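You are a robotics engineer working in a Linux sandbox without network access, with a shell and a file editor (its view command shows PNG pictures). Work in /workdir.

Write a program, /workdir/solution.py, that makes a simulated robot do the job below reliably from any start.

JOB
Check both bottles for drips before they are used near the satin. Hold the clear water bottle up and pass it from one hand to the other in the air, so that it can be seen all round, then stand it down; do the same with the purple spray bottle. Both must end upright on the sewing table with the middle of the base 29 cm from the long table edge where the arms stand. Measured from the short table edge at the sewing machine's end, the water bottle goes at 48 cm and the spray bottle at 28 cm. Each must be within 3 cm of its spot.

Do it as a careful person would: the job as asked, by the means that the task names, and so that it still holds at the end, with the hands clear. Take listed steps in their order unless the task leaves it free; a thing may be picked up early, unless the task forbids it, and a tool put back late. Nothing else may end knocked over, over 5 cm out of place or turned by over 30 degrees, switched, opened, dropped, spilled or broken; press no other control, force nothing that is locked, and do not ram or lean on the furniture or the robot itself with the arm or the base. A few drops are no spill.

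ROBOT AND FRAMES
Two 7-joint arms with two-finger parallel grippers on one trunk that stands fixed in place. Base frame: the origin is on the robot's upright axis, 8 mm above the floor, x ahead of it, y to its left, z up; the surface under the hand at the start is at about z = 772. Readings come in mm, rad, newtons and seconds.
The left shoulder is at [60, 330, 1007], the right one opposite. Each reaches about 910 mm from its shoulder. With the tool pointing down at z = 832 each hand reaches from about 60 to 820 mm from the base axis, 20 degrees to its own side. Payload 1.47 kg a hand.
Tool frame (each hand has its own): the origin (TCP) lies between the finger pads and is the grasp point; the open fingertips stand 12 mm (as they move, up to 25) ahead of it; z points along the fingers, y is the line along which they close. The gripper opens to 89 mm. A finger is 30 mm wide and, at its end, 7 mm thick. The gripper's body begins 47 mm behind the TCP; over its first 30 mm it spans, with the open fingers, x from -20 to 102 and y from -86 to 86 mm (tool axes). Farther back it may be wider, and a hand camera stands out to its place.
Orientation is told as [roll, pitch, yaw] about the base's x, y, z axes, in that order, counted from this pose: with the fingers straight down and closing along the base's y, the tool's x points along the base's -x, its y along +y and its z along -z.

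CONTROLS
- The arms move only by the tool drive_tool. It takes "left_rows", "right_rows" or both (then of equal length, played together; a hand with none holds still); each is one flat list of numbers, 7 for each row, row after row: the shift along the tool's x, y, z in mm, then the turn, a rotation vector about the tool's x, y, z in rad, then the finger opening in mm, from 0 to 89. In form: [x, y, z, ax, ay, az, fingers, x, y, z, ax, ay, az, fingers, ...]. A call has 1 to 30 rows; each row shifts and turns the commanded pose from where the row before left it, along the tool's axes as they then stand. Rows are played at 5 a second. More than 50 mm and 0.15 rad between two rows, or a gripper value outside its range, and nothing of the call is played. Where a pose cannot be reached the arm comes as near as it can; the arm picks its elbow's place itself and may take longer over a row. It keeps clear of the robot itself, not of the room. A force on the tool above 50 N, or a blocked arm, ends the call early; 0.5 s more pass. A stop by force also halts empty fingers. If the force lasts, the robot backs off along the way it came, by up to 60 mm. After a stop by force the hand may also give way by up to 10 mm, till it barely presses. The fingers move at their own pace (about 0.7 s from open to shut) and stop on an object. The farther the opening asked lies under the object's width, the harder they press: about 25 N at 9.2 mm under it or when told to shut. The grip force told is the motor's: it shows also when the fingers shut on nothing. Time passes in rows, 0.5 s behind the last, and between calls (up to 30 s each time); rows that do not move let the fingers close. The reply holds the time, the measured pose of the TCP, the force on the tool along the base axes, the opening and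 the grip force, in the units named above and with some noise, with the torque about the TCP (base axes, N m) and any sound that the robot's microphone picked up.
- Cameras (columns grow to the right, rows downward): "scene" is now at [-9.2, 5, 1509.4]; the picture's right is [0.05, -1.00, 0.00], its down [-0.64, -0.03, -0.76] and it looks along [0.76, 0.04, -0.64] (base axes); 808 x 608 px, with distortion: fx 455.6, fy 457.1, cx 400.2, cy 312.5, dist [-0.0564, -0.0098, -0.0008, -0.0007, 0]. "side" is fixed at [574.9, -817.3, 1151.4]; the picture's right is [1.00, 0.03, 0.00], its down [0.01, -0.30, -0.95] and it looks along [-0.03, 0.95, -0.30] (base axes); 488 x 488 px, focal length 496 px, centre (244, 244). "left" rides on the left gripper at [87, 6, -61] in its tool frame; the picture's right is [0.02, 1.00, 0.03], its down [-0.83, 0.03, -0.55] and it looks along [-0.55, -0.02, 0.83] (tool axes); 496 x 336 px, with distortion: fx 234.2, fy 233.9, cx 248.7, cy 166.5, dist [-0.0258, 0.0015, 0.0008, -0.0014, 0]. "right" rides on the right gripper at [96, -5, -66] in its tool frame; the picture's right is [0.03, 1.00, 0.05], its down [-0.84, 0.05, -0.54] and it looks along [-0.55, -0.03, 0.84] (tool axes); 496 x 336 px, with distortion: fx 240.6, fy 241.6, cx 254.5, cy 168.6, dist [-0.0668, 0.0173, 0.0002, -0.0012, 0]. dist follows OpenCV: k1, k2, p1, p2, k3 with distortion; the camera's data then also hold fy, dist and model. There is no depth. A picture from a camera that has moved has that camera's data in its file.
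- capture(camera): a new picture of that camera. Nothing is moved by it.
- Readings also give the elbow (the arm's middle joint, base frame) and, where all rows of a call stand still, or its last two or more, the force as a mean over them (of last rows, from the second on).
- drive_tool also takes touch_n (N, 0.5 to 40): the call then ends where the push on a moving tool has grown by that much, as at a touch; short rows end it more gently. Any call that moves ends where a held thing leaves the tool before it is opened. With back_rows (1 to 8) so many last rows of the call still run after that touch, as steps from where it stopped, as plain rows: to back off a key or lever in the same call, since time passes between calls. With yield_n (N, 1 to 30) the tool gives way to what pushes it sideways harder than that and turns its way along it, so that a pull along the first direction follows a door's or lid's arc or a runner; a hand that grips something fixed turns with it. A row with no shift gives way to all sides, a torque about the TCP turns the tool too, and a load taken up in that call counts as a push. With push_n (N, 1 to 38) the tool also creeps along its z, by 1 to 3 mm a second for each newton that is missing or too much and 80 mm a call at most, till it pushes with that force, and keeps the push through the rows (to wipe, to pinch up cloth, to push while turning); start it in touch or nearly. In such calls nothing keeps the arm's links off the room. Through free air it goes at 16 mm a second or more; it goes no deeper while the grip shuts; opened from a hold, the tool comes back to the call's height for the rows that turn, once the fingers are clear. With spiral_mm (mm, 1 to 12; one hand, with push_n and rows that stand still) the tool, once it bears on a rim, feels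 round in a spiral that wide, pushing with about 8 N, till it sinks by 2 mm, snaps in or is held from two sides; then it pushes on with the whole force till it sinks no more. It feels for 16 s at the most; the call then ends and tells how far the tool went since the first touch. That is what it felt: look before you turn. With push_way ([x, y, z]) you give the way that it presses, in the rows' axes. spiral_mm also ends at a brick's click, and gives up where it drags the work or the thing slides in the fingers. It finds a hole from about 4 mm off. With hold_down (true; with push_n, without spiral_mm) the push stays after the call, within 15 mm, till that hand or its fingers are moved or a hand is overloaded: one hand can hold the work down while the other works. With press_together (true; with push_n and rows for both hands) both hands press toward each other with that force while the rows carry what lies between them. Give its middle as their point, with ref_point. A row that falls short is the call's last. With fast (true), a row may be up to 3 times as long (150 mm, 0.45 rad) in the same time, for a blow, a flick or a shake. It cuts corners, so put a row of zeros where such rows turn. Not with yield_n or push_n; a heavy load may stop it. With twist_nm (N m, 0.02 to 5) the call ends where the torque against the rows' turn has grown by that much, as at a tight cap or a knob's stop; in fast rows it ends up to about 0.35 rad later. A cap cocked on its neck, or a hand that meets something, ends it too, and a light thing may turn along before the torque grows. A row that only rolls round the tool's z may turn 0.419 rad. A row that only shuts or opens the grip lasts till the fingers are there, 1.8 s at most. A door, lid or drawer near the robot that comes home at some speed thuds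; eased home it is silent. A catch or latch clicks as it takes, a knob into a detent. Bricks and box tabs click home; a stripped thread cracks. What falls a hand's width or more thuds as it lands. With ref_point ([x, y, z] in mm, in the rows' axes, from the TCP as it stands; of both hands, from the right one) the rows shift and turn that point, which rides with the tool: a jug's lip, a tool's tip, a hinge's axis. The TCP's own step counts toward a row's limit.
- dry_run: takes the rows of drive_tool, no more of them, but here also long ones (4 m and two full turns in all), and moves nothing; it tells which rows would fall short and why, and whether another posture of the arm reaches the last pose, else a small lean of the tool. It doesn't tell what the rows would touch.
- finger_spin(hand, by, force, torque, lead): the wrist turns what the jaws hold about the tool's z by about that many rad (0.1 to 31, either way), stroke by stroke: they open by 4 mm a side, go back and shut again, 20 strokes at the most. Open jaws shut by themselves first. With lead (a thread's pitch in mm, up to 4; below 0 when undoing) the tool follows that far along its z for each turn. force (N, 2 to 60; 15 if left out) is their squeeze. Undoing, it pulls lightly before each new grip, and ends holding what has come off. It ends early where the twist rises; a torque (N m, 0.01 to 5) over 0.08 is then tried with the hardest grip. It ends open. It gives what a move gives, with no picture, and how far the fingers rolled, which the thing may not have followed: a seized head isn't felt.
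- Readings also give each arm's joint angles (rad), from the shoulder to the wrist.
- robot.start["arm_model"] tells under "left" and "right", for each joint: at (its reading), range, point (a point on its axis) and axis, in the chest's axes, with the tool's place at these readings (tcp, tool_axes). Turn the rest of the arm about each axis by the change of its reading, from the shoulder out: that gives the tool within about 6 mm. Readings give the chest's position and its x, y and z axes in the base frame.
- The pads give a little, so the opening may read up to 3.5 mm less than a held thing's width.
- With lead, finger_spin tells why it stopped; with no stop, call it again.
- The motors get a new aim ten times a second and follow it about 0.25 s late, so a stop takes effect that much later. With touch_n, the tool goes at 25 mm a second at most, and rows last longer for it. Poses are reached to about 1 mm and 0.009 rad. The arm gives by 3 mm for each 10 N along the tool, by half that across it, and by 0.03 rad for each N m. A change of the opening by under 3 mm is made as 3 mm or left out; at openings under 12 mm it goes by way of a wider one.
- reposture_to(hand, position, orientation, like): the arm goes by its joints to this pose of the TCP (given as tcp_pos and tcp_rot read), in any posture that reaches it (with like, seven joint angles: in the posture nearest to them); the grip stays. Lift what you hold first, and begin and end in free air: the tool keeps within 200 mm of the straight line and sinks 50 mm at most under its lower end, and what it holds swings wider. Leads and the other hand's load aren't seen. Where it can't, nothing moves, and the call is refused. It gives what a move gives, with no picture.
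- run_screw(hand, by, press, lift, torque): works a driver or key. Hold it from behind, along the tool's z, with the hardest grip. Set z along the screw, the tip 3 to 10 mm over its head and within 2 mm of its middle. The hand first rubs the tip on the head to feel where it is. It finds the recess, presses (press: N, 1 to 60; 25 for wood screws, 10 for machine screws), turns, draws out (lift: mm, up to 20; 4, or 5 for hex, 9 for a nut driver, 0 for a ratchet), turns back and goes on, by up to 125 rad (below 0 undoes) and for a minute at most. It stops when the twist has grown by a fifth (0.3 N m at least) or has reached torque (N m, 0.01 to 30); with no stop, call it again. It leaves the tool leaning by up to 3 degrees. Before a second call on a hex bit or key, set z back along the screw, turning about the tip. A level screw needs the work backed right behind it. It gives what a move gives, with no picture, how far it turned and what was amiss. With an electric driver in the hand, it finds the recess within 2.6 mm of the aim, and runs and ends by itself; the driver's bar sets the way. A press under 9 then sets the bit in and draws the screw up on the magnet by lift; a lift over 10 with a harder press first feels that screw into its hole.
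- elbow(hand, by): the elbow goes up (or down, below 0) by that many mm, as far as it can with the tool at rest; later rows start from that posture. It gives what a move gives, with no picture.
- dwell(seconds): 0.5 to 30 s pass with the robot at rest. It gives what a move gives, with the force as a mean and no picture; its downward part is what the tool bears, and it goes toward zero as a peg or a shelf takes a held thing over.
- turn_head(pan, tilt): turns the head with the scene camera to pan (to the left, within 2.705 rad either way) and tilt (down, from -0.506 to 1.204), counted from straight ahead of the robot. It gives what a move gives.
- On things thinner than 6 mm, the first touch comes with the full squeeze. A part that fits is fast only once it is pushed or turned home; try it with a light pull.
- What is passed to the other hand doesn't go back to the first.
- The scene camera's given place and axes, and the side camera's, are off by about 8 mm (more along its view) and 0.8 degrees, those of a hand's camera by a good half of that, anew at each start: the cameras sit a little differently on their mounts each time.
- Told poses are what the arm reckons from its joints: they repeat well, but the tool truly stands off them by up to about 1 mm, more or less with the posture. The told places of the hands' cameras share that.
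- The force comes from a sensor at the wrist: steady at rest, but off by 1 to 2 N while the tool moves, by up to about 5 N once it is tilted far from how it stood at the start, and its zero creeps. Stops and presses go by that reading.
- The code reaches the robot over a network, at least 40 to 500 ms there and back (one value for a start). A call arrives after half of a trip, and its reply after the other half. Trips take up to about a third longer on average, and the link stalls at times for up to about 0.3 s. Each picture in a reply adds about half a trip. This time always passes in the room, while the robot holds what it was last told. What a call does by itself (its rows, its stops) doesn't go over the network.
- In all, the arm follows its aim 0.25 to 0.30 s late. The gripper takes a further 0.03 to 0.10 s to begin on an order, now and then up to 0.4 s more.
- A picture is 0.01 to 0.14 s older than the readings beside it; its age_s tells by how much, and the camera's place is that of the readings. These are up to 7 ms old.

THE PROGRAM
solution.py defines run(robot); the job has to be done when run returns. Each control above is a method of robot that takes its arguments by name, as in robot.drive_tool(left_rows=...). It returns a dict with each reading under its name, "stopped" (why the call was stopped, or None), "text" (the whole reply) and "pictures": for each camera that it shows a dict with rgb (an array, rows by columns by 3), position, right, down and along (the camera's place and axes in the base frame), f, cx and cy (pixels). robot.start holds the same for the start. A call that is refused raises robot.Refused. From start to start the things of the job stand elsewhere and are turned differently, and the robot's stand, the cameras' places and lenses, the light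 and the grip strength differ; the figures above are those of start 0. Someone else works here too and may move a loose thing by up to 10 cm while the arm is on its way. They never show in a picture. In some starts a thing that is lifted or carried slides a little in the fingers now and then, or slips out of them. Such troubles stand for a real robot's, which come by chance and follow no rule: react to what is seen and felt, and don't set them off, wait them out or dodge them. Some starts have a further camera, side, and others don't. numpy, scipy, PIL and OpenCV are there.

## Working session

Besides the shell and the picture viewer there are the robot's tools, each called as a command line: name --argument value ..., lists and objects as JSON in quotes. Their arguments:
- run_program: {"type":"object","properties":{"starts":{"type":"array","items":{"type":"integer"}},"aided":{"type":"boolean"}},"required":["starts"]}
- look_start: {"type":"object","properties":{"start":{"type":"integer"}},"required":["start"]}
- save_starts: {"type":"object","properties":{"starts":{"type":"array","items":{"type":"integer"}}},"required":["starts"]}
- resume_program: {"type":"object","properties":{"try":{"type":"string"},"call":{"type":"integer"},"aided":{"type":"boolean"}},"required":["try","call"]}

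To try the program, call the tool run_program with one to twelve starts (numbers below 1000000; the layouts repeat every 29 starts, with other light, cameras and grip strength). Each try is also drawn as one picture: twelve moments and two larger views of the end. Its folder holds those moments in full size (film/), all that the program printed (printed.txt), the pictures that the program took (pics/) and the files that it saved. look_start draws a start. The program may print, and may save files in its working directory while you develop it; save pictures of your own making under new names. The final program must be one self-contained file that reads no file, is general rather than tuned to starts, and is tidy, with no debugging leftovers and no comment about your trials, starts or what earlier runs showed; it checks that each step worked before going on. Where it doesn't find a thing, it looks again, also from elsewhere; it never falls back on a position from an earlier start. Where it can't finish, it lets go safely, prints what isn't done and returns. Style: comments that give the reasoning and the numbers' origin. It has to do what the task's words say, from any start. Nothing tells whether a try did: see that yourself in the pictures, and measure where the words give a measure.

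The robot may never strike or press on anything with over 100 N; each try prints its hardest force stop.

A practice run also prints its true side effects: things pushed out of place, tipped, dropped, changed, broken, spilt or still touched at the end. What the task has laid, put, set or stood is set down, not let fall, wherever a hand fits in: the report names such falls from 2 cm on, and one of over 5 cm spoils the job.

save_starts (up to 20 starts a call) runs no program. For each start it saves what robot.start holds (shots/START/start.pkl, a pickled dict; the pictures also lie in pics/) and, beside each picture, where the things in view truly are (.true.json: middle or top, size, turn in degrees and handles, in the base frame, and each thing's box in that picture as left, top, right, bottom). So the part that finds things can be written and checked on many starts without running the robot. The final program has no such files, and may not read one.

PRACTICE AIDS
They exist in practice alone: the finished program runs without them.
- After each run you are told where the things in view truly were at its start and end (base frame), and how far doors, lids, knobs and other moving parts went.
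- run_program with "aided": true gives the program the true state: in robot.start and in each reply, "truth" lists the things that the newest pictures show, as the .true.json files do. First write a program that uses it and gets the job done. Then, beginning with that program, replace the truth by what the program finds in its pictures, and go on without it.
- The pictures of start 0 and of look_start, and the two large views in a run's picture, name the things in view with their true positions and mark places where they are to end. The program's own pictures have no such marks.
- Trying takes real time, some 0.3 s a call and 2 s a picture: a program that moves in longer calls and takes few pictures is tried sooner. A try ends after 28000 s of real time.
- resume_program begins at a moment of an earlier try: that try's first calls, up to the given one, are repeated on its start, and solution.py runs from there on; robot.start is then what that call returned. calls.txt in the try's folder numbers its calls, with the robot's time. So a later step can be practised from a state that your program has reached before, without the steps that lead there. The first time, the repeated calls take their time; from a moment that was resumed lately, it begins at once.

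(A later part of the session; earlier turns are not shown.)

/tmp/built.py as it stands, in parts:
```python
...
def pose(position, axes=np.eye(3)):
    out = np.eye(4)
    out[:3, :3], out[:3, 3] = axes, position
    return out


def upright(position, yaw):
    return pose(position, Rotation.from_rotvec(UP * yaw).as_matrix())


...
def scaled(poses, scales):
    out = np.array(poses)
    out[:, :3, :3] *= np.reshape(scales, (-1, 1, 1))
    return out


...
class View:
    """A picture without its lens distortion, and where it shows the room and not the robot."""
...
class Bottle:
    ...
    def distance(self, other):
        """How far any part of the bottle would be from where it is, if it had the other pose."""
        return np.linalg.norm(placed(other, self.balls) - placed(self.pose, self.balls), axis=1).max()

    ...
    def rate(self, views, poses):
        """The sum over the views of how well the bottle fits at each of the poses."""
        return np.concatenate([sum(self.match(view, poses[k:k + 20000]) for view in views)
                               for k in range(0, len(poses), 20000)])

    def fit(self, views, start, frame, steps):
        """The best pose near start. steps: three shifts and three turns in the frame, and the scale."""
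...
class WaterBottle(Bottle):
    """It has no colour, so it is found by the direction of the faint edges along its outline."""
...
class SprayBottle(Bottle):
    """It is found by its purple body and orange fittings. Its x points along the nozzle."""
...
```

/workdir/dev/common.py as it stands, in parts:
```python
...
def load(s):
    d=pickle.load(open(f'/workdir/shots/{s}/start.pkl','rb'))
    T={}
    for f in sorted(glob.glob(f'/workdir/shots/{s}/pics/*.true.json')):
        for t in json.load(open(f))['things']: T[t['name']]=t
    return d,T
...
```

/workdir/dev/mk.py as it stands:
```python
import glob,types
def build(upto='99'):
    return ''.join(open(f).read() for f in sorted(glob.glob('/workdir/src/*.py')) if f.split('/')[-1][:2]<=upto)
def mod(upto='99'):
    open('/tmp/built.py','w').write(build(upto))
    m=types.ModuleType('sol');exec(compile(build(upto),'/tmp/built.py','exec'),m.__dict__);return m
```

```bash
cd /workdir && cat src/10_geometry.py src/20_arm.py src/25_views.py
```

```text
import itertools
import warnings
from collections import namedtuple
from contextlib import suppress
from functools import cached_property

import cv2
import numpy as np
from scipy.optimize import least_squares
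from scipy.spatial.transform import Rotation

SIDES = ("left", "right")
CAMERAS = ("scene", *SIDES)
OTHER = {"left": "right", "right": "left"}
UP = np.array([0.0, 0.0, 1.0])
TOOL_DOWN = np.diag([-1.0, 1.0, -1.0])  # the tool's axes at roll = pitch = yaw = 0
OPEN = 89.0
# From the long and the short edge: beyond stand the spools and the machine, and the reach ends.
WORKING_PART = (720.0, 900.0)


class Trouble(Exception):
    """A step did not work; the text says what was seen or felt."""


# ----------------------------------------------------------------- geometry

def pose(position, axes=np.eye(3)):
    out = np.eye(4)
    out[:3, :3], out[:3, 3] = axes, position
    return out


def upright(position, yaw):
    return pose(position, Rotation.from_rotvec(UP * yaw).as_matrix())


def aim(heading, pitch):
    """Tool axes for fingers that point along a heading and dip by a pitch (degrees).

    The fingers close along a level line, and the camera is on top.
    """
    h, p = np.radians([heading, pitch])
    z = np.array([np.cos(h) * np.cos(p), np.sin(h) * np.cos(p), -np.sin(p)])
    x = np.array([np.cos(h) * np.sin(p), np.sin(h) * np.sin(p), np.cos(p)])
    return np.column_stack([x, np.cross(z, x), z])


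def shifted(poses, by):
    out = np.array(poses)
    out[..., :3, 3] += by
    return out


def spread(axes, positions):
    return shifted(np.tile(pose(0, axes), (len(positions), 1, 1)), positions)


def scaled(poses, scales):
    out = np.array(poses)
    out[:, :3, :3] *= np.reshape(scales, (-1, 1, 1))
    return out


def backed(poses, distance):
    """Tool poses drawn back along the fingers."""
    return shifted(poses, -distance * poses[..., :3, 2])


def placed(poses, points):
    """Points (n, 3) or balls (n, 4; the last is the radius) of a frame, in the base frame."""
    out = np.broadcast_to(points, poses.shape[:-2] + points.shape).astype(float)
    out[..., :3] = points[:, :3] @ np.swapaxes(poses[..., :3, :3], -1, -2) + poses[..., None, :3, 3]
    return out


def unit(vectors):
    return vectors / np.maximum(np.linalg.norm(vectors, axis=-1, keepdims=True), 1e-9)


def difference(start, end):
    """Shift and rotation vector (base axes) that lead from start to end."""
    turn = end[..., :3, :3] @ np.swapaxes(start[..., :3, :3], -1, -2)
    return end[..., :3, 3] - start[..., :3, 3], Rotation.from_matrix(turn).as_rotvec()


def between(start, end, step_mm, step_rad, eased=False):
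    """Poses along the straight way from start (left out) to end."""
    shift, turn = difference(start, end)
    steps = max(np.linalg.norm(shift, axis=-1).max() / step_mm,
                np.linalg.norm(turn, axis=-1).max() / step_rad)
    count = int(steps * (np.pi / 2 if eased else 1)) + 1  # a cosine ramp peaks at pi/2 its mean
    out = []
    for share in np.arange(1, count + 1) / count:
        share = (1 - np.cos(np.pi * share)) / 2 if eased else share
        step = shifted(start, share * shift)
        step[..., :3, :3] = Rotation.from_rotvec(share * turn).as_matrix() @ start[..., :3, :3]
        out.append(step)
    return out


def gap_between(balls, others):
    """Smallest gap between two sets of balls, (..., n, 4) and (..., m, 4)."""
    a, b = balls[..., :3], others[..., :3]
    squared = ((a * a).sum(-1)[..., :, None] + (b * b).sum(-1)[..., None, :]
               - 2 * a @ np.swapaxes(b, -1, -2))
    gaps = np.sqrt(np.maximum(squared, 0)) - balls[..., :, None, 3] - others[..., None, :, 3]
    return gaps.min(axis=(-1, -2), initial=np.inf)


class Table(namedtuple("Table", "corner yaw")):
    """The table top, by its corner at the sewing machine's end of the robot's edge."""

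    @property
    def height(self):
        return self.corner[2]

    @property
    def axes(self):
        """Rows: away from the long edge, and away from the short edge."""
        c, s = np.cos(self.yaw), np.sin(self.yaw)
        return np.array([[c, s, 0.0], [s, -c, 0.0]])

    def point(self, distances):
        return self.corner + np.asarray(distances, float) @ self.axes

    def distances(self, points):
        return (points - self.corner) @ self.axes.T

    def grid(self, along, across, heading=0.0):
        """Points on the part of the top where the arms work, in steps along and across a heading."""
        steps = np.meshgrid(np.arange(-1200, 1200, along), np.arange(-1200, 1200, across))
        points = Table(self.corner, heading).point(np.stack(steps, -1).reshape(-1, 2))
        distances = self.distances(points)
        return points[((distances > 0) & (distances < WORKING_PART)).all(1)]


# ------------------------------------------------------------- the arm model

# The robot does not keep its links off the room, so the program does: the hand and arm are
# covered with balls (x, y, z, radius), sized from the gripper's data and pictures of the robot.
FINGER_BALLS = np.array([(0, side * y, z, r) for side in (1, -1)
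                         for y, z, r in ((49, 0, 16), (52, -28, 16), (66, -62, 20))], float)
HAND_BALLS = np.array([
    (0, 0, -70, 24), (0, 30, -72, 26), (0, -30, -72, 26), (0, 15, -108, 38), (0, -15, -108, 38),
    (0, 0, -160, 48),                       # flange
    (92, 0, -76, 22), (60, 0, -100, 12),    # camera and its rod
    (-50, 0, -106, 20)], float)             # box under the hand
WRIST_BALLS = np.array([(0, 0, -200, 48), (0, 0, -245, 52)], float)
TRUNK_BALLS = np.array([(-50, 0, z, 70) for z in range(800, 1600, 100)], float)
NO_BALLS = np.zeros((0, 4))


class Arm:
    """Kinematics of one arm, for many postures (n, 7) at once."""

    def __init__(self, start, side):
        model = start["arm_model"][side]
        self.side = side
        self.chest = pose(start["chest position"], np.transpose(start["chest axes"]))
        self.tool = pose(model["tcp"], Rotation.from_matrix(np.transpose(model["tool_axes"])).as_matrix())
        self.at = np.array(model["at"])
        self.low, self.high = np.transpose(model["range"])
        self.points = np.array(model["point"])
        self.axes = unit(np.array(model["axis"]))
        self.mirror = 1.0 if side == "left" else -1.0
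        self.rng = np.random.default_rng(0)  # a second search tries other postures than the first

    def frames(self, joints):
        """The tool's pose, and a point and the direction of each joint's axis."""
        frame = np.tile(self.chest, (len(joints), 1, 1))
        points, axes = [], []
        for point, axis, angle in zip(self.points, self.axes, (joints - self.at).T):
            points.append(frame[:, :3, :3] @ point + frame[:, :3, 3])
            axes.append(frame[:, :3, :3] @ axis)
            turn = np.tile(np.eye(4), (len(joints), 1, 1))
            turn[:, :3, :3] = Rotation.from_rotvec(angle[:, None] * axis).as_matrix()
            turn[:, :3, 3] = point - turn[:, :3, :3] @ point
            frame = frame @ turn
        return frame @ self.tool, np.stack(points, 1), np.stack(axes, 1)

    def reach(self, joints, goals, rounds):
        """Least joint motion toward the goals, which is also how drive_tool moves the arm.

        Gives the postures and their miss in mm (a radian counts as the hand's 250 mm length).
        """
        for done in range(rounds + 1):
            tool, points, axes = self.frames(joints)
            shift, turn = difference(tool, goals)
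            miss = np.hstack([shift, 250 * turn])
            if done == rounds:
                return joints, np.linalg.norm(miss, axis=1)
            columns = np.concatenate([np.cross(axes, tool[:, None, :3, 3] - points), 250 * axes], 2)
            damped = np.swapaxes(columns, 1, 2) @ columns + 25 * np.eye(6)
            step = (columns @ np.linalg.solve(damped, miss[..., None]))[..., 0]
            joints = joints + step / np.maximum(1, np.abs(step).max(1, keepdims=True) / 0.5)

    def postures(self, goals, tries=40):
        """Postures with the elbow up or out that reach the goals, and each one's goal number."""
        seeds = self.rng.uniform((-1.2, -0.7, -1.4, 0.6, -2.9, -1.2, -2.9),
                                 (1.5, 1.4, 1.4, 2.6, 2.9, 2.2, 2.9), (len(goals) * tries, 7))
        number = np.repeat(np.arange(len(goals)), tries)
        joints, miss = self.reach(seeds, goals[number], 25)
        middle = (self.low + self.high) / 2
        joints = (joints - middle + np.pi) % (2 * np.pi) - np.pi + middle
        good = (miss < 1) & (self.play(joints) > 0) & (np.abs(joints[:, [0, 2]]).max(1) < 1.7)
        return joints[good], number[good]

    def play(self, joints):
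        """Radians left to the nearest joint stop, less a reserve.

        Two more angles count as stops: at 0.4 rad the elbow is straight, and with the upper arm
        leaning back past 1.15 rad the robot turns to a posture of its own choice.
        """
        to_stop = np.minimum(joints - self.low, self.high - joints).min(-1)
        return np.min([to_stop, joints[..., 3] - 0.4, joints[..., 1] + 1.15], 0) - 0.12

    def balls(self, joints):
        """Balls round the hand and forearm, and round the upper arm and its post."""
        tool, points, axes = self.frames(joints)
        shoulder, upper, elbow, wrist = (points[:, k] for k in (0, 2, 3, 4))
        back = self.mirror * axes[:, 4]     # from the wrist up the forearm
        aside = self.mirror * axes[:, 5]    # the forearm bows out this way to hold the wrist

        def stack(parts):
            return np.stack([np.column_stack([p, np.full(len(p), r)]) for p, r in parts], 1)

        # The forearm's radii hold 10 mm extra, since its place is only foreseen, not commanded.
        forearm = stack([(wrist + a * aside + b * back, r) for a, b, r in (
            (0, 0, 56), (55, 0, 56), (68, 60, 48), (45, 120, 52),
            (0, 180, 58), (0, 260, 58), (0, 340, 60))])
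        # The elbow's and the shoulder's housings are drums along their joints' axes.
        inner = stack([(elbow + way * 55 * axes[:, 3], 62) for way in (1, -1)]
                      + [(shoulder + way * 80 * axes[:, 1], 72) for way in (1, 0, -1)]
                      + [((shoulder + upper) / 2, 62), (shoulder - 110 * UP, 65), (shoulder - 200 * UP, 65)])
        hand = placed(tool, np.vstack([FINGER_BALLS, HAND_BALLS, WRIST_BALLS]))
        return tool, hand, forearm, inner

    def body(self, posture):
        return np.concatenate(self.balls(posture[None])[1:], 1)[0]

    def room(self, joints, floor, obstacles, load=NO_BALLS):
        """How much room each posture leaves, in mm; below zero it may touch something.

        The table's height is known well, so a gap to it counts three times. 0.01 rad of
        joint play counts as a millimetre. load: balls of a held thing, in the tool's frame.
        """
        tool, hand, forearm, inner = self.balls(joints)
        outer = np.concatenate([hand, forearm, inner[:, :2]], 1)
        return np.min([3 * ((outer[..., 2] - outer[..., 3]).min(1) - floor),
                       gap_between(np.concatenate([outer, placed(tool, load)], 1), obstacles),
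                       gap_between(outer, TRUNK_BALLS),
                       gap_between(hand, inner),
                       100 * self.play(joints)], 0)

    def follow(self, joints, stages, floor, obstacles, load=NO_BALLS):
        """Foresee straight tool moves, stage by stage: the last postures and the least room on the way."""
        room = np.full(len(joints), np.inf)
        for goals in stages:
            for step in between(self.frames(joints)[0], goals, 30, 0.15):
                joints, miss = self.reach(joints, step, 2)
                room = np.minimum(room, np.where(miss < 2, self.room(joints, floor, obstacles, load), -99))
        return joints, room

    def route(self, start, end, floor, obstacles):
        """Postures that lead, by even joint motion, from start to end with room to spare."""
        ends = self.room(np.array([start, end]), floor, obstacles)
        share = np.linspace(0, 1, 25)[1:, None, None]
        # 30 mm of room is asked for, but near an end only as much as that end has.
        wanted = np.minimum(30, np.r_[ends[0] + 60 * share[:, 0], ends[1] + 60 * (1 - share[:, 0])] - 5)
        best = None
        for scatter, count in ((0.0, 1), (0.3, 100), (0.7, 300)):
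            via = (start + end) / 2 + scatter * self.rng.normal(size=(count, 7))
            path = np.concatenate([start + share * (via - start), via + share * (end - via)])
            room = self.room(path.reshape(-1, 7), floor, obstacles).reshape(-1, count)
            lack = np.maximum(0, wanted - room).max(0)
            k = np.argmin(lack + np.abs(via - start).sum(1) + np.abs(via - end).sum(1))
            if best is None or lack[k] < best[0]:
                best = lack[k], room[:, k].min(), [via[k], end] if scatter else [end]
            if best[0] < 5:
                break
        if best[1] < min(0, ends.min() - 5):
            raise Trouble("no clear way for the arm was found")
        return best[2]


# ------------------------------------------------------------------- pictures

class View:
    """A picture without its lens distortion, and where it shows the room and not the robot."""

    def __init__(self, camera, picture, robot_balls, mount):
        self.camera = camera
        self.told = np.array([picture[key] for key in ("position", "right", "down", "along")], float)
        self.seat(mount)
        self.focal = picture["f"]
        self.lens = np.array([[self.focal, 0, picture["cx"]],
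                              [0, picture.get("fy", self.focal), picture["cy"]], [0, 0, 1]])
        distortion = np.array(picture.get("dist", np.zeros(5)), float)
        raw = np.ascontiguousarray(picture["rgb"], np.float32)
        maps = cv2.initUndistortRectifyMap(self.lens, distortion, None, self.lens,
                                           raw.shape[1::-1], cv2.CV_32FC1)
        self.rgb = np.clip(cv2.remap(raw, *maps, cv2.INTER_CUBIC, borderMode=cv2.BORDER_REPLICATE), 0, 255)
        self.grey = self.rgb.mean(2)
        self.clear = np.ones_like(self.grey)
        self.hide(robot_balls)

    def seat(self, mount):
        """Correct the camera's told place by a shift (mm) and a turn (degrees) in its own axes."""
        self.eye = self.told[0] + mount[:3] @ self.told[1:]
        self.axes = Rotation.from_rotvec(mount[3:], degrees=True).as_matrix() @ self.told[1:]

    def hide(self, balls):
        """Count the part of the picture that these balls cover as not seen."""
        turn = np.linspace(0, 2 * np.pi, 16, endpoint=False)[:, None]
        for *centre, radius in balls:
            sight = centre - self.eye
            if sight @ self.axes[2] > 1.2 * radius:
                across = unit(np.cross(sight, self.axes[1]))
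                rim = np.cos(turn) * across + np.sin(turn) * np.cross(unit(sight), across)
                cv2.fillConvexPoly(self.clear, self.project(centre + radius * rim).astype(np.int32), 0)

    def project(self, points):
        seen = (points - self.eye.astype(points.dtype)) @ (self.lens @ self.axes).T.astype(points.dtype)
        return seen[..., :2] / np.maximum(seen[..., 2:], 1)

    def on_plane(self, pixels, height):
        rays = np.column_stack([pixels, np.ones(len(pixels))]) @ np.linalg.inv(self.lens @ self.axes).T
        return self.eye + rays * (height - self.eye[2]) / rays[:, 2:]

    @cached_property
    def edges(self):
        """Edge directions as (cos, sin) of twice the angle, so that light and dark sides count alike.

        Any edge well over the picture's grain counts fully: the clear bottle's are faint. The
        mean of the surroundings is taken off, so that broad shading, as on satin, counts nothing.
        """
        smooth = cv2.GaussianBlur(self.grey, (0, 0), 0.7)
        dx, dy = (cv2.Scharr(smooth, -1, *order, scale=1 / 32) for order in ((1, 0), (0, 1)))
        energy = dx * dx + dy * dy
        grain = np.percentile(np.append(energy[(self.grey > 50) & (self.grey < 250)], 0.1), 25)
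        field = cv2.GaussianBlur(np.dstack([dy * dy - dx * dx, -2 * dx * dy, energy]), (0, 0), 0.7)
        field = field[..., :2] / (field[..., 2:] + 12 * grain + 0.5)
        return (field - cv2.GaussianBlur(field, (0, 0), 4)) * self.clear[..., None]

    @cached_property
    def colours(self):
        """For each pixel: is it seen, is it the spray bottle's purple, is it orange."""
        # The table and walls are near white, which takes out the light's and the camera's cast.
        light = self.grey >= np.percentile(self.grey, 60)
        red, green, blue = np.moveaxis(self.rgb / np.maximum(np.median(self.rgb[light], 0), 1), 2, 0)
        purple = ((blue - green > 0.25 * blue + 0.04) & (red - green > 0.15 * (blue - green))
                  & (red < blue)).astype(np.uint8)
        purple = cv2.morphologyEx(purple, cv2.MORPH_OPEN, np.ones((3, 3), np.uint8))
        orange = (red - blue > 0.42 * red + 0.04) & (np.abs(green - blue - 0.52 * (red - blue)) < 0.26 * (red - blue))
        layers = np.dstack([np.ones_like(red), purple, orange]) * self.clear[..., None]
        return cv2.GaussianBlur(layers.astype(np.float32), (0, 0), 1.0)


def sample(image, pixels):
    """The image at pixels (..., 2), and zero outside it."""
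    flat = pixels.reshape(-1, pixels.shape[-2], 2).astype(np.float32)
    parts = [cv2.remap(image, flat[k:k + 30000], None, cv2.INTER_LINEAR)  # remap's size limit
             for k in range(0, len(flat), 30000)]
    return np.concatenate(parts).reshape(pixels.shape[:-1] + image.shape[2:])


# ------------------------------------------------------------------ the table

def edge_steps(view, points, inward):
    """How much lighter it is just inside than just outside the points, against the table's white."""
    white = np.percentile(view.grey, 85)
    level = np.dstack([np.minimum(view.grey / white, 1), view.clear]).astype(np.float32)
    inside, outside = (sample(level, view.project(points + way * inward)) for way in (1, -1))
    return (inside[..., 0] - outside[..., 0]) * (inside[..., 1] * outside[..., 1] > 0.99)


def rough_table(views, height):
    """Try all lines for the two edges, at right angles, where the light top meets the dark floor."""
    best = (0.0, None)
    for yaw in np.radians(np.arange(-20, 20.1, 1)):
        frame = Table(height * UP, yaw)
        found = []
        for edge, offsets, extent in ((0, np.arange(100, 450, 4), np.arange(-400, 200, 10)),
                                      (1, np.arange(-650, -100, 4), np.arange(350, 800, 10))):
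            grid = np.stack(np.meshgrid(offsets, extent, indexing="ij")[::1 - 2 * edge], -1)
            steps = sum(edge_steps(view, frame.point(grid), 12 * frame.axes[edge]).mean(1)
                        for view in views) / len(views)
            found.append((steps.max(), offsets[steps.argmax()]))
        strength, corner = np.transpose(found)
        if strength.min() > 0.15 and strength.sum() > best[0]:
            best = strength.sum(), Table(frame.point(corner), yaw)
    return best[1]


def exact_table(views, table):
    """Fit both edges to the steepest fall of brightness across them; None if one isn't seen."""
    across = np.arange(-30, 30.1, 0.5)
    rims = []
    for edge, extent in ((0, np.arange(30, 850, 10)), (1, np.arange(30, 500, 5))):
        points = table.point(np.stack(np.meshgrid(across, extent)[::1 - 2 * edge], -1))
        found = []
        for view in views:
            steps = edge_steps(view, points, 3 * table.axes[edge])
            found.append(points[np.arange(len(points)), steps.argmax(1)][steps.max(1) > 0.2])
        rims.append(np.vstack(found))

    def misses(values):
        trial = Table(np.array([*values[:2], table.height]), values[2] / 500)
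        return [trial.distances(rim)[:, edge] for edge, rim in enumerate(rims)]

    if min(len(rim) for rim in rims) < 20:
        return None
    values = least_squares(lambda v: np.concatenate(misses(v)), [*table.corner[:2], 500 * table.yaw],
                           loss="soft_l1", f_scale=3).x
    if max(np.median(np.abs(miss)) for miss in misses(values)) > 6:
        return None
    return Table(np.array([*values[:2], table.height]), values[2] / 500)


def shared_marks(views, table):
    """Corners of flat things that two views both show: (view, pixels, other view, its pixels).

    Laid onto the table's plane, all views of a flat thing look alike; things that stand up don't.
    """
    cell, patch, reach = 2.0, 11, 20  # mm for a cell; a patch's half size and the search, in cells
    grid = table.point(np.stack(np.meshgrid(np.arange(-80, 800, cell), np.arange(-80, 1100, cell)), -1))
    flats = []
    for view in views:
        pixels = view.project(grid).astype(np.float32)
        flat = cv2.GaussianBlur(sample(view.grey, pixels), (0, 0), 1.0)
        seen = cv2.erode((sample(view.clear, pixels) > 0.99).astype(np.uint8), np.ones((2 * patch + 5,) * 2))
        rim = patch + reach + 1
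        flats.append((view, pixels, flat, np.pad(seen[rim:-rim, rim:-rim], rim)))
    marks = []
    for (view, pixels, flat, seen), (other, other_pixels, other_flat, other_seen) in itertools.combinations(flats, 2):
        corners = cv2.goodFeaturesToTrack(flat, 80, 0.03, 8, mask=seen & other_seen, blockSize=7)
        pairs = []
        for x, y in [] if corners is None else corners[:, 0].astype(int):
            fit = cv2.matchTemplate(other_flat[y - rim + 1:y + rim, x - rim + 1:x + rim],
                                    flat[y - patch:y + patch + 1, x - patch:x + patch + 1], cv2.TM_CCOEFF_NORMED)
            fine = cv2.resize(fit, None, fx=5, fy=5, interpolation=cv2.INTER_LANCZOS4)
            _, likeness, _, peak = cv2.minMaxLoc(fine)
            if likeness > 0.9:
                there = (x, y) + (np.array(peak) - 2) / 5 - reach
                pairs.append((pixels[y, x], sample(other_pixels, there[None])[0]))
        if pairs:
            here, there = np.swapaxes(pairs, 0, 1)
            marks.append((view, here, other, there))
    return marks


def calibrate(views, table):
    """The table's height and each camera's mount error, such that all views agree on the marks."""
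    marks = shared_marks(views, table)
    cameras = sorted({view.camera for view in views})
    # The robot's data: the scene camera is off by about 8 mm (more along its view) and 0.8
    # degrees, a hand's by a good half of that, and the table's height by 10 mm.
    usual = np.array([np.array((8, 8, 12, 0.8, 0.8, 0.8)) * (1 if c == "scene" else 0.6) for c in cameras])

    def apply(values):
        mounts = dict(zip(cameras, usual * values[1:].reshape(-1, 6)))
        for view in views:
            view.seat(mounts[view.camera])
        return table.height + 10 * values[0], mounts

    def misses(values, slack):
        height = apply(values)[0]
        apart = np.vstack([np.zeros((0, 3))] + [view.on_plane(here, height) - other.on_plane(there, height)
                                                for view, here, other, there in marks])[:, :2]
        # Marks that miss by much more than the slack are false or not flat, and stop counting.
        return np.append(apart / np.sqrt(slack ** 2 + (apart ** 2).sum(1, keepdims=True)), 0.5 * values)

    values = np.zeros(1 + usual.size)
    for slack in (12.0, 5.0, 2.0):
        values = least_squares(misses, values, args=(slack,), max_nfev=30).x
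    return apply(values)
```

```bash
cd /workdir && cat dev/treg2.py dev/b.sh dev/odd.sh dev/ev.py dev/sub.py; ls /tmp/reg_* | head -30; ls runs
```

```text
from mk import *;import pickle,glob,numpy as np
S=mod();np.set_printoptions(precision=1,suppress=True,linewidth=200,sign=' ')
for g in sorted(glob.glob('/tmp/reg_014*')):
  for i,e in enumerate(pickle.load(open(g,'rb'))):
    if e['name'][0]!='s': continue
    b=S.SprayBottle();b.scale=e['scale'];V=[S.View(c,p,e['body'],e['mounts'][c]) for c,p in e['pics']];t=e['tool'];P=e['P']
    fr=S.upright(t[:3,3],np.arctan2(-t[0,1],t[1,1]));o=[]
    rv=lambda P,s:np.array([100*b.match(v,S.scaled(P[None],s))[0] for v in V]).round().astype(int)
    for st in((0,0,3,0,.03,0,0),(3,0,3,0,.03,0,0),(3,3,3,0,.03,0,0)):
        x=b.fit(V,P,fr,st);D=np.linalg.inv(fr)@x.pose@np.linalg.inv(P)@fr
        o+=[np.r_[D[:3,3],np.degrees(D[0,2])].round().astype(int),rv(x.pose,x.scale).sum()]
    print(g[-8:-4],i,e['side'][0],round(e['width']),rv(P,b.scale),rv(P,b.scale).sum(),*o)
cd /workdir/dev; cat ../src/*.py "$@" trace.py logwrap.py > ../solution.py; python -m pyflakes ../solution.py 2>/dev/null; python -c "import ast;ast.parse(open('../solution.py').read())"
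for d in /workdir/runs/$1_*; do echo "== $(basename $d)"; grep -v -e search -e "force on the tool changed" -e "was passed" -e TABLE $d/out.txt | grep -v -E "lower off -?[0-3]\.|grasp .* (2[2-5]|4[7-9]|5[0-5])\.[0-9] |posture off 0\.[1-3]" | sed -e 's/; the commanded.*//' -e 's/array//' | cut -c1-150; done
"""lines: start wx wy sx sy syaw  (true end places from the report)"""
import sys,numpy as np,common
for l in sys.stdin:
    if not l.strip(): continue
    s,wx,wy,sx,sy,a=map(float,l.split());d,T=common.load(int(s)%29);C,u,v,z=common.table(T);a=np.radians(a)
    e=lambda p,g:np.linalg.norm(np.array([(p-C)@u,(p-C)@v])-g)
    print(int(s),'water %.0f spray base %.0f (box middle %.0f)'%(e(np.array([wx,wy]),(290,480)),e(np.array([sx+8.5*np.cos(a),sy+8.5*np.sin(a)]),(290,280)),e(np.array([sx,sy]),(290,280))))
def sub(f,a,b):
    f='/workdir/src/'+{'G':'10_geometry','A':'20_arm','V':'25_views','B':'30_bottles','P':'40_plan','R':'60_robot','J':'70_job','D':'00_doc'}[f]+'.py'
    s=open(f).read(); assert s.count(a)==1,(f,a,s.count(a)); open(f,'w').write(s.replace(a,b))
/tmp/reg_014_start1044.pkl
/tmp/reg_014_start1045.pkl
/tmp/reg_014_start1046.pkl
/tmp/reg_014_start1047.pkl
/tmp/reg_014_start1048.pkl
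/tmp/reg_014_start1049.pkl
/tmp/reg_014_start1050.pkl
/tmp/reg_014_start1051.pkl
/tmp/reg_014_start1052.pkl
/tmp/reg_014_start1053.pkl
/tmp/reg_014_start25.pkl
/tmp/reg_014_start736.pkl
003_start0
004_start0
005_start1
005_start10
005_start11
005_start12
005_start2
005_start3
005_start4
005_start5
005_start6
005_start7
005_start8
005_start9
006_start1
006_start11
006_start8
007_start13
007_start14
007_start15
007_start16
007_start17
007_start18
007_start19
007_start20
007_start21
007_start22
008_start12
008_start24
008_start4
008_start9
009_start4
010_start12
011_start129
011_start23
011_start231
011_start25
011_start26
011_start27
011_start28
011_start332
011_start433
011_start534
011_start635
011_start736
012_start736
013_start736
014_start1044
014_start1045
014_start1046
014_start1047
014_start1048
014_start1049
014_start1050
014_start1051
014_start1052
014_start1053
014_start25
014_start736
```

```bash
cd /workdir/dev && cat trace.py logwrap.py mk.py && cat > treg3.py <<'E'
from mk import *;import pickle,glob,numpy as np
S=mod();np.set_printoptions(precision=1,suppress=True,linewidth=200,sign=' ')
for g in sorted(glob.glob('/tmp/reg_014*')):
  for i,e in enumerate(pickle.load(open(g,'rb'))):
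    b=S.SprayBottle() if e['name'][0]=='s' else S.WaterBottle();b.scale=e['scale'];V=[S.View(c,p,e['body'],e['mounts'][c]) for c,p in e['pics']];t=e['tool'];P=e['P']
    fr=S.upright(t[:3,3],np.arctan2(-t[0,1],t[1,1]));b.pose=P
    r0=b.rate(V,S.scaled(P[None],b.scale))[0]
    x=b.fit(V,P,fr,(0,0,3,0,.03,0,0));d=b.distance(x.pose)
    o=[]
    # pretend that it has slid: the believed pose is off by 10, 20 mm or 6 degrees
    for dz,a in((10,0),(20,0),(0,.1),(0,-.1)):
        Q=fr@S.pose((0,0,dz),S.Rotation.from_rotvec([0,a,0]).as_matrix())@np.linalg.inv(fr)@P
        q0=b.rate(V,S.scaled(Q[None],b.scale))[0];y=b.fit(V,Q,fr,(0,0,3,0,.03,0,0))
        o.append('%.2f>%.2f e%2.0f'%(q0,y.rating,b.distance(y.pose)))
    print(g[-8:-4],i,e['name'][0],round(e['width']),'%.2f>%.2f d%2.0f |'%(r0,x.rating,d),' | '.join(o))
E
python treg3.py
```

```text
def _trace():
    import time
    def wrap(cls, name, after):
        f = getattr(cls, name)
        def g(self, *a, **k):
            t0 = time.process_time(); r = f(self, *a, **k); after(self, r, time.process_time() - t0, *a, **k); return r
        setattr(cls, name, g)
    def ang(P): return np.degrees([np.arctan2(P[1, 0], P[0, 0]), np.arccos(min(1, P[2, 2]))])
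    wrap(Bottle, 'search', lambda s, r, dt, v, *a: print('  search', s.name, len(v), '%.2f/%.2f' % (r[0].rating, r[1]), r[0].pose[:3, 3], ang(r[0].pose), '%.3f %.1fs' % (r[0].scale, dt)))
    wrap(Workplace, 'survey', lambda s, r, dt: print('TABLE', *s.table.corner.round(1), s.table.yaw))
    wrap(Job, 'plan', lambda s, r, dt, p, b: print('PLAN t=%s' % s.hands.readings['time'], p.__name__, b.name, r and [(x.side, round(x.room)) if isinstance(x, Part) else x for x in r[:-1]], r and (s.place.table.distances(r[-1][:3, 3]), round(r[-1][2, 3] - s.place.table.height)), '%.1fs' % dt))
    wrap(Job, 'grasp', lambda s, r, dt, side, b, h: print('  grasp', side, b.name, s.hands.read(side, 'finger_gap'), round(h.width), s.hands.read(side, 'grasp_force'), s.hands.read(side, 'force')))
    wrap(Job, 'lower', lambda s, r, dt, side, h: print('  lower off %.1f' % (s.hands.tool(side)[2, 3] - h)))
    f = Job.regard
    def regard(s, side, b):
        h = s.holds[side]; f(s, side, b); g = s.holds[side].grip
        if g is h.grip: return
        sh, tu = difference(h.grip, g); print('  regard', side, b.name, sh, np.degrees(tu))
    Job.regard = regard
_trace()


_run = run
def run(robot):
    import pickle
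    log = []
    class Spy:
        start = robot.start
        Refused = robot.Refused
        def __getattr__(self, name):
            def f(**k):
                try:
                    r = getattr(robot, name)(**k)
                except robot.Refused as e:
                    print('REFUSED', name, e); raise
                keep = dict(r)
                keep['pictures'] = {c: dict(p, rgb=cv2.imencode('.png', p['rgb'])[1]) for c, p in r['pictures'].items()}
                log.append((name, k, keep))
                odd = [l for l in r['text'].split('\n') if not l.startswith(('time', 'left_', 'right_', 'chest', 'head', 'taken', 'stops so far', 'left joints allow', 'right joints allow'))]
                if odd: print('   [%d %s t=%s]' % (len(log), name, r.get('time')), ' | '.join(odd)[:260])
                if name == 'reposture_to':
                    e = np.abs(np.array(r[k['hand'] + '_joint angles']) - k['like']).max()
                    if e > 0.15: print('   posture off', round(e, 2))
                return r
            return f
    np.set_printoptions(precision=1, suppress=True, linewidth=200)
    import contextlib
    try:
        with open('out.txt', 'w') as out, contextlib.redirect_stdout(out):
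            _run(Spy())
    finally:
        pickle.dump((robot.start, log), open('log.pkl', 'wb'))
import glob,types
def build(upto='99'):
    return ''.join(open(f).read() for f in sorted(glob.glob('/workdir/src/*.py')) if f.split('/')[-1][:2]<=upto)
def mod(upto='99'):
    open('/tmp/built.py','w').write(build(upto))
    m=types.ModuleType('sol');exec(compile(build(upto),'/tmp/built.py','exec'),m.__dict__);return m
1044 0 w 59 0.32>0.32 d 1 | 0.02>0.32 e 0 | -0.04>0.04 e17 | -0.06>0.32 e 0 | -0.00>0.32 e 1
1044 1 w 59 0.35>0.42 d 3 | 0.05>0.24 e15 | 0.16>0.24 e15 | 0.15>0.16 e18 | 0.12>0.42 e 3
1044 2 s 25 2.31>2.32 d 1 | 2.18>2.32 e 1 | 1.93>2.32 e 1 | 1.87>2.32 e 1 | 1.78>2.32 e 1
1044 3 s 53 2.70>2.70 d 0 | 2.55>2.70 e 0 | 2.18>2.70 e 0 | 2.41>2.70 e 0 | 2.45>2.70 e 0
1045 0 w 59 0.31>0.37 d 2 | 0.10>0.19 e11 | 0.06>0.14 e17 | 0.03>0.37 e 2 | 0.04>0.37 e 2
1045 1 w 59 0.35>0.39 d 3 | 0.12>0.30 e14 | 0.19>0.30 e14 | 0.09>0.39 e 5 | 0.16>0.39 e 3
1045 2 s 25 1.88>1.97 d10 | 1.85>1.94 e 6 | 1.52>1.94 e 6 | 1.79>1.97 e10 | 1.86>1.95 e 2
1045 3 s 54 1.99>2.04 d14 | 1.86>2.05 e14 | 1.66>2.06 e15 | 2.03>2.04 e14 | 1.86>2.04 e14
1045 4 s 26 1.80>1.81 d 2 | 1.69>1.81 e 2 | 1.47>1.81 e 2 | 1.62>1.81 e 2 | 1.57>1.81 e 2
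1046 0 w 59 0.25>0.31 d 2 | -0.02>0.31 e 2 | 0.11>0.15 e18 | -0.08>0.31 e 2 | 0.01>0.31 e 2
1046 1 w 59 0.22>0.26 d 5 | -0.06>0.28 e 5 | 0.06>0.15 e20 | 0.19>0.22 e14 | 0.08>0.26 e 5
1046 2 s 25 2.31>2.33 d 3 | 1.96>2.32 e 3 | 1.81>2.33 e 3 | 1.82>2.33 e 3 | 1.61>2.32 e 3
1046 3 s 54 2.40>2.44 d 3 | 2.16>2.44 e 3 | 2.07>2.44 e 3 | 2.10>2.44 e 3 | 2.24>2.44 e 3
1046 4 s 26 1.83>1.89 d 7 | 1.66>1.89 e 7 | 1.48>1.89 e 7 | 1.60>1.89 e 7 | 1.74>1.89 e 7
1047 0 w 59 0.22>0.30 d 5 | -0.04>0.10 e15 | 0.04>0.12 e17 | -0.05>0.30 e 5 | -0.04>0.30 e 5
1047 1 w 59 0.50>0.51 d 2 | 0.16>0.27 e16 | 0.19>0.27 e16 | 0.14>0.51 e 2 | 0.18>0.51 e 2
1047 2 s 24 2.19>2.27 d 5 | 2.11>2.26 e 5 | 1.98>2.09 e18 | 1.75>2.27 e 5 | 1.81>2.27 e 5
1047 3 s 50 2.55>2.56 d 1 | 2.50>2.59 e 6 | 1.99>2.59 e 6 | 2.39>2.56 e 1 | 2.36>2.56 e 1
1048 0 w 59 0.38>0.42 d 3 | 0.05>0.16 e12 | 0.09>0.19 e19 | -0.04>0.42 e 3 | 0.19>0.42 e 3
1048 1 w 59 0.43>0.50 d 5 | 0.09>0.27 e15 | 0.24>0.27 e14 | 0.20>0.32 e16 | 0.17>0.50 e 4
1048 2 s 23 1.95>1.96 d 1 | 1.67>1.96 e 1 | 1.45>1.96 e 1 | 1.83>1.96 e 1 | 1.81>1.96 e 1
1048 3 s 49 2.41>2.43 d 3 | 2.15>2.43 e 3 | 1.88>2.43 e 4 | 2.25>2.43 e 4 | 2.27>2.43 e 3
1049 0 w 59 0.34>0.41 d 2 | 0.09>0.40 e 2 | 0.14>0.20 e19 | 0.02>0.40 e 2 | 0.14>0.40 e 2
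1049 1 w 59 0.45>0.57 d 4 | 0.18>0.57 e 3 | 0.18>0.24 e17 | 0.23>0.57 e 4 | 0.11>0.57 e 3
1049 2 s 24 2.23>2.23 d 0 | 2.15>2.18 e 9 | 2.02>2.03 e20 | 1.80>2.23 e 0 | 1.57>2.23 e 0
1049 3 s 51 1.10>1.18 d13 | 0.99>1.17 e13 | 0.88>1.16 e 9 | 1.01>1.18 e13 | 0.97>1.18 e13
1049 4 s 24 1.89>1.92 d 4 | 1.79>1.91 e 4 | 1.60>1.91 e 4 | 1.66>1.92 e 4 | 1.80>1.92 e 4
1050 0 w 59 0.35>0.40 d 2 | 0.05>0.15 e15 | 0.01>0.15 e14 | -0.01>0.15 e 9 | 0.01>0.40 e 2
1050 1 w 59 0.45>0.45 d 1 | 0.12>0.26 e16 | 0.16>0.26 e15 | 0.20>0.27 e12 | 0.21>0.45 e 0
1050 2 s 25 2.21>2.29 d 3 | 2.25>2.28 e 8 | 1.89>2.28 e 8 | 1.90>2.29 e 3 | 1.59>2.29 e 3
1050 3 s 53 2.37>2.37 d 1 | 2.26>2.37 e 1 | 2.09>2.37 e 1 | 2.22>2.37 e 1 | 2.15>2.37 e 1
1051 0 w 59 0.33>0.35 d 1 | 0.02>0.35 e 0 | 0.12>0.12 e19 | 0.01>0.35 e 1 | 0.13>0.35 e 1
1051 1 w 59 0.52>0.54 d 2 | 0.13>0.55 e 2 | 0.12>0.18 e16 | 0.18>0.54 e 2 | 0.14>0.54 e 2
1051 2 s 24 2.17>2.17 d 4 | 2.13>2.17 e 1 | 2.06>2.18 e 4 | 1.76>2.17 e 4 | 1.60>2.17 e 4
1051 3 s 51 2.35>2.52 d 7 | 2.15>2.50 e 7 | 1.98>2.50 e 7 | 2.14>2.52 e 4 | 2.16>2.50 e 6
1052 0 w 59 0.35>0.39 d 2 | 0.06>0.39 e 3 | 0.10>0.12 e18 | -0.01>0.39 e 2 | 0.01>0.39 e 2
1052 1 w 59 0.48>0.49 d 1 | 0.13>0.49 e 1 | 0.28>0.31 e20 | 0.26>0.49 e 1 | 0.12>0.49 e 1
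1052 2 s 23 2.36>2.38 d 2 | 2.30>2.31 e 9 | 1.92>2.37 e 2 | 1.93>2.38 e 2 | 1.88>2.38 e 2
1052 3 s 50 2.54>2.54 d 2 | 2.43>2.54 e 2 | 2.05>2.52 e 4 | 2.27>2.54 e 2 | 2.35>2.54 e 2
1053 0 w 59 0.31>0.38 d 2 | 0.01>0.14 e20 | 0.09>0.14 e19 | -0.00>0.38 e 2 | -0.04>0.38 e 2
1053 1 w 59 0.29>0.37 d 4 | 0.12>0.26 e31 | 0.20>0.26 e31 | 0.09>0.36 e 4 | 0.16>0.23 e13
1053 2 s 31 0.32>0.43 d29 | 0.32>0.42 e28 | 0.34>0.42 e28 | 0.30>0.43 e29 | 0.35>0.43 e29
1053 3 s 22 1.84>1.85 d10 | 1.60>1.86 e21 | 1.40>1.86 e10 | 1.84>1.85 e10 | 1.76>1.85 e11
1053 4 s 47 1.98>2.04 d 5 | 1.90>1.94 e14 | 1.59>1.87 e13 | 1.73>2.04 e 4 | 2.02>2.04 e 6
rt25 0 w 59 0.40>0.41 d 1 | 0.06>0.22 e15 | 0.21>0.22 e20 | 0.03>0.41 e 1 | 0.04>0.41 e 1
rt25 1 w 59 0.40>0.40 d 0 | 0.06>0.30 e20 | 0.28>0.30 e21 | 0.18>0.40 e 0 | 0.18>0.40 e 1
rt25 2 s 23 1.65>1.66 d 2 | 1.55>1.66 e 3 | 1.44>1.66 e 4 | 1.58>1.66 e 2 | 1.61>1.66 e 2
rt25 3 s 48 2.22>2.30 d 3 | 1.96>2.30 e 4 | 1.78>2.30 e 4 | 2.04>2.30 e 4 | 2.24>2.30 e 4
t736 0 w 59 0.40>0.45 d 1 | 0.04>0.17 e14 | 0.17>0.17 e20 | 0.02>0.45 e 1 | 0.04>0.45 e 2
t736 1 w 59 0.37>0.39 d 2 | 0.03>0.40 e 1 | 0.14>0.18 e20 | 0.22>0.39 e 2 | 0.12>0.39 e 3
t736 2 s 24 2.15>2.26 d 4 | 2.17>2.26 e 4 | 1.79>2.26 e 4 | 1.84>2.26 e 3 | 1.54>2.26 e 4
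t736 3 s 52 2.34>2.64 d 6 | 2.35>2.64 e 6 | 2.27>2.64 e 6 | 2.32>2.64 e 7 | 2.30>2.64 e 6
```

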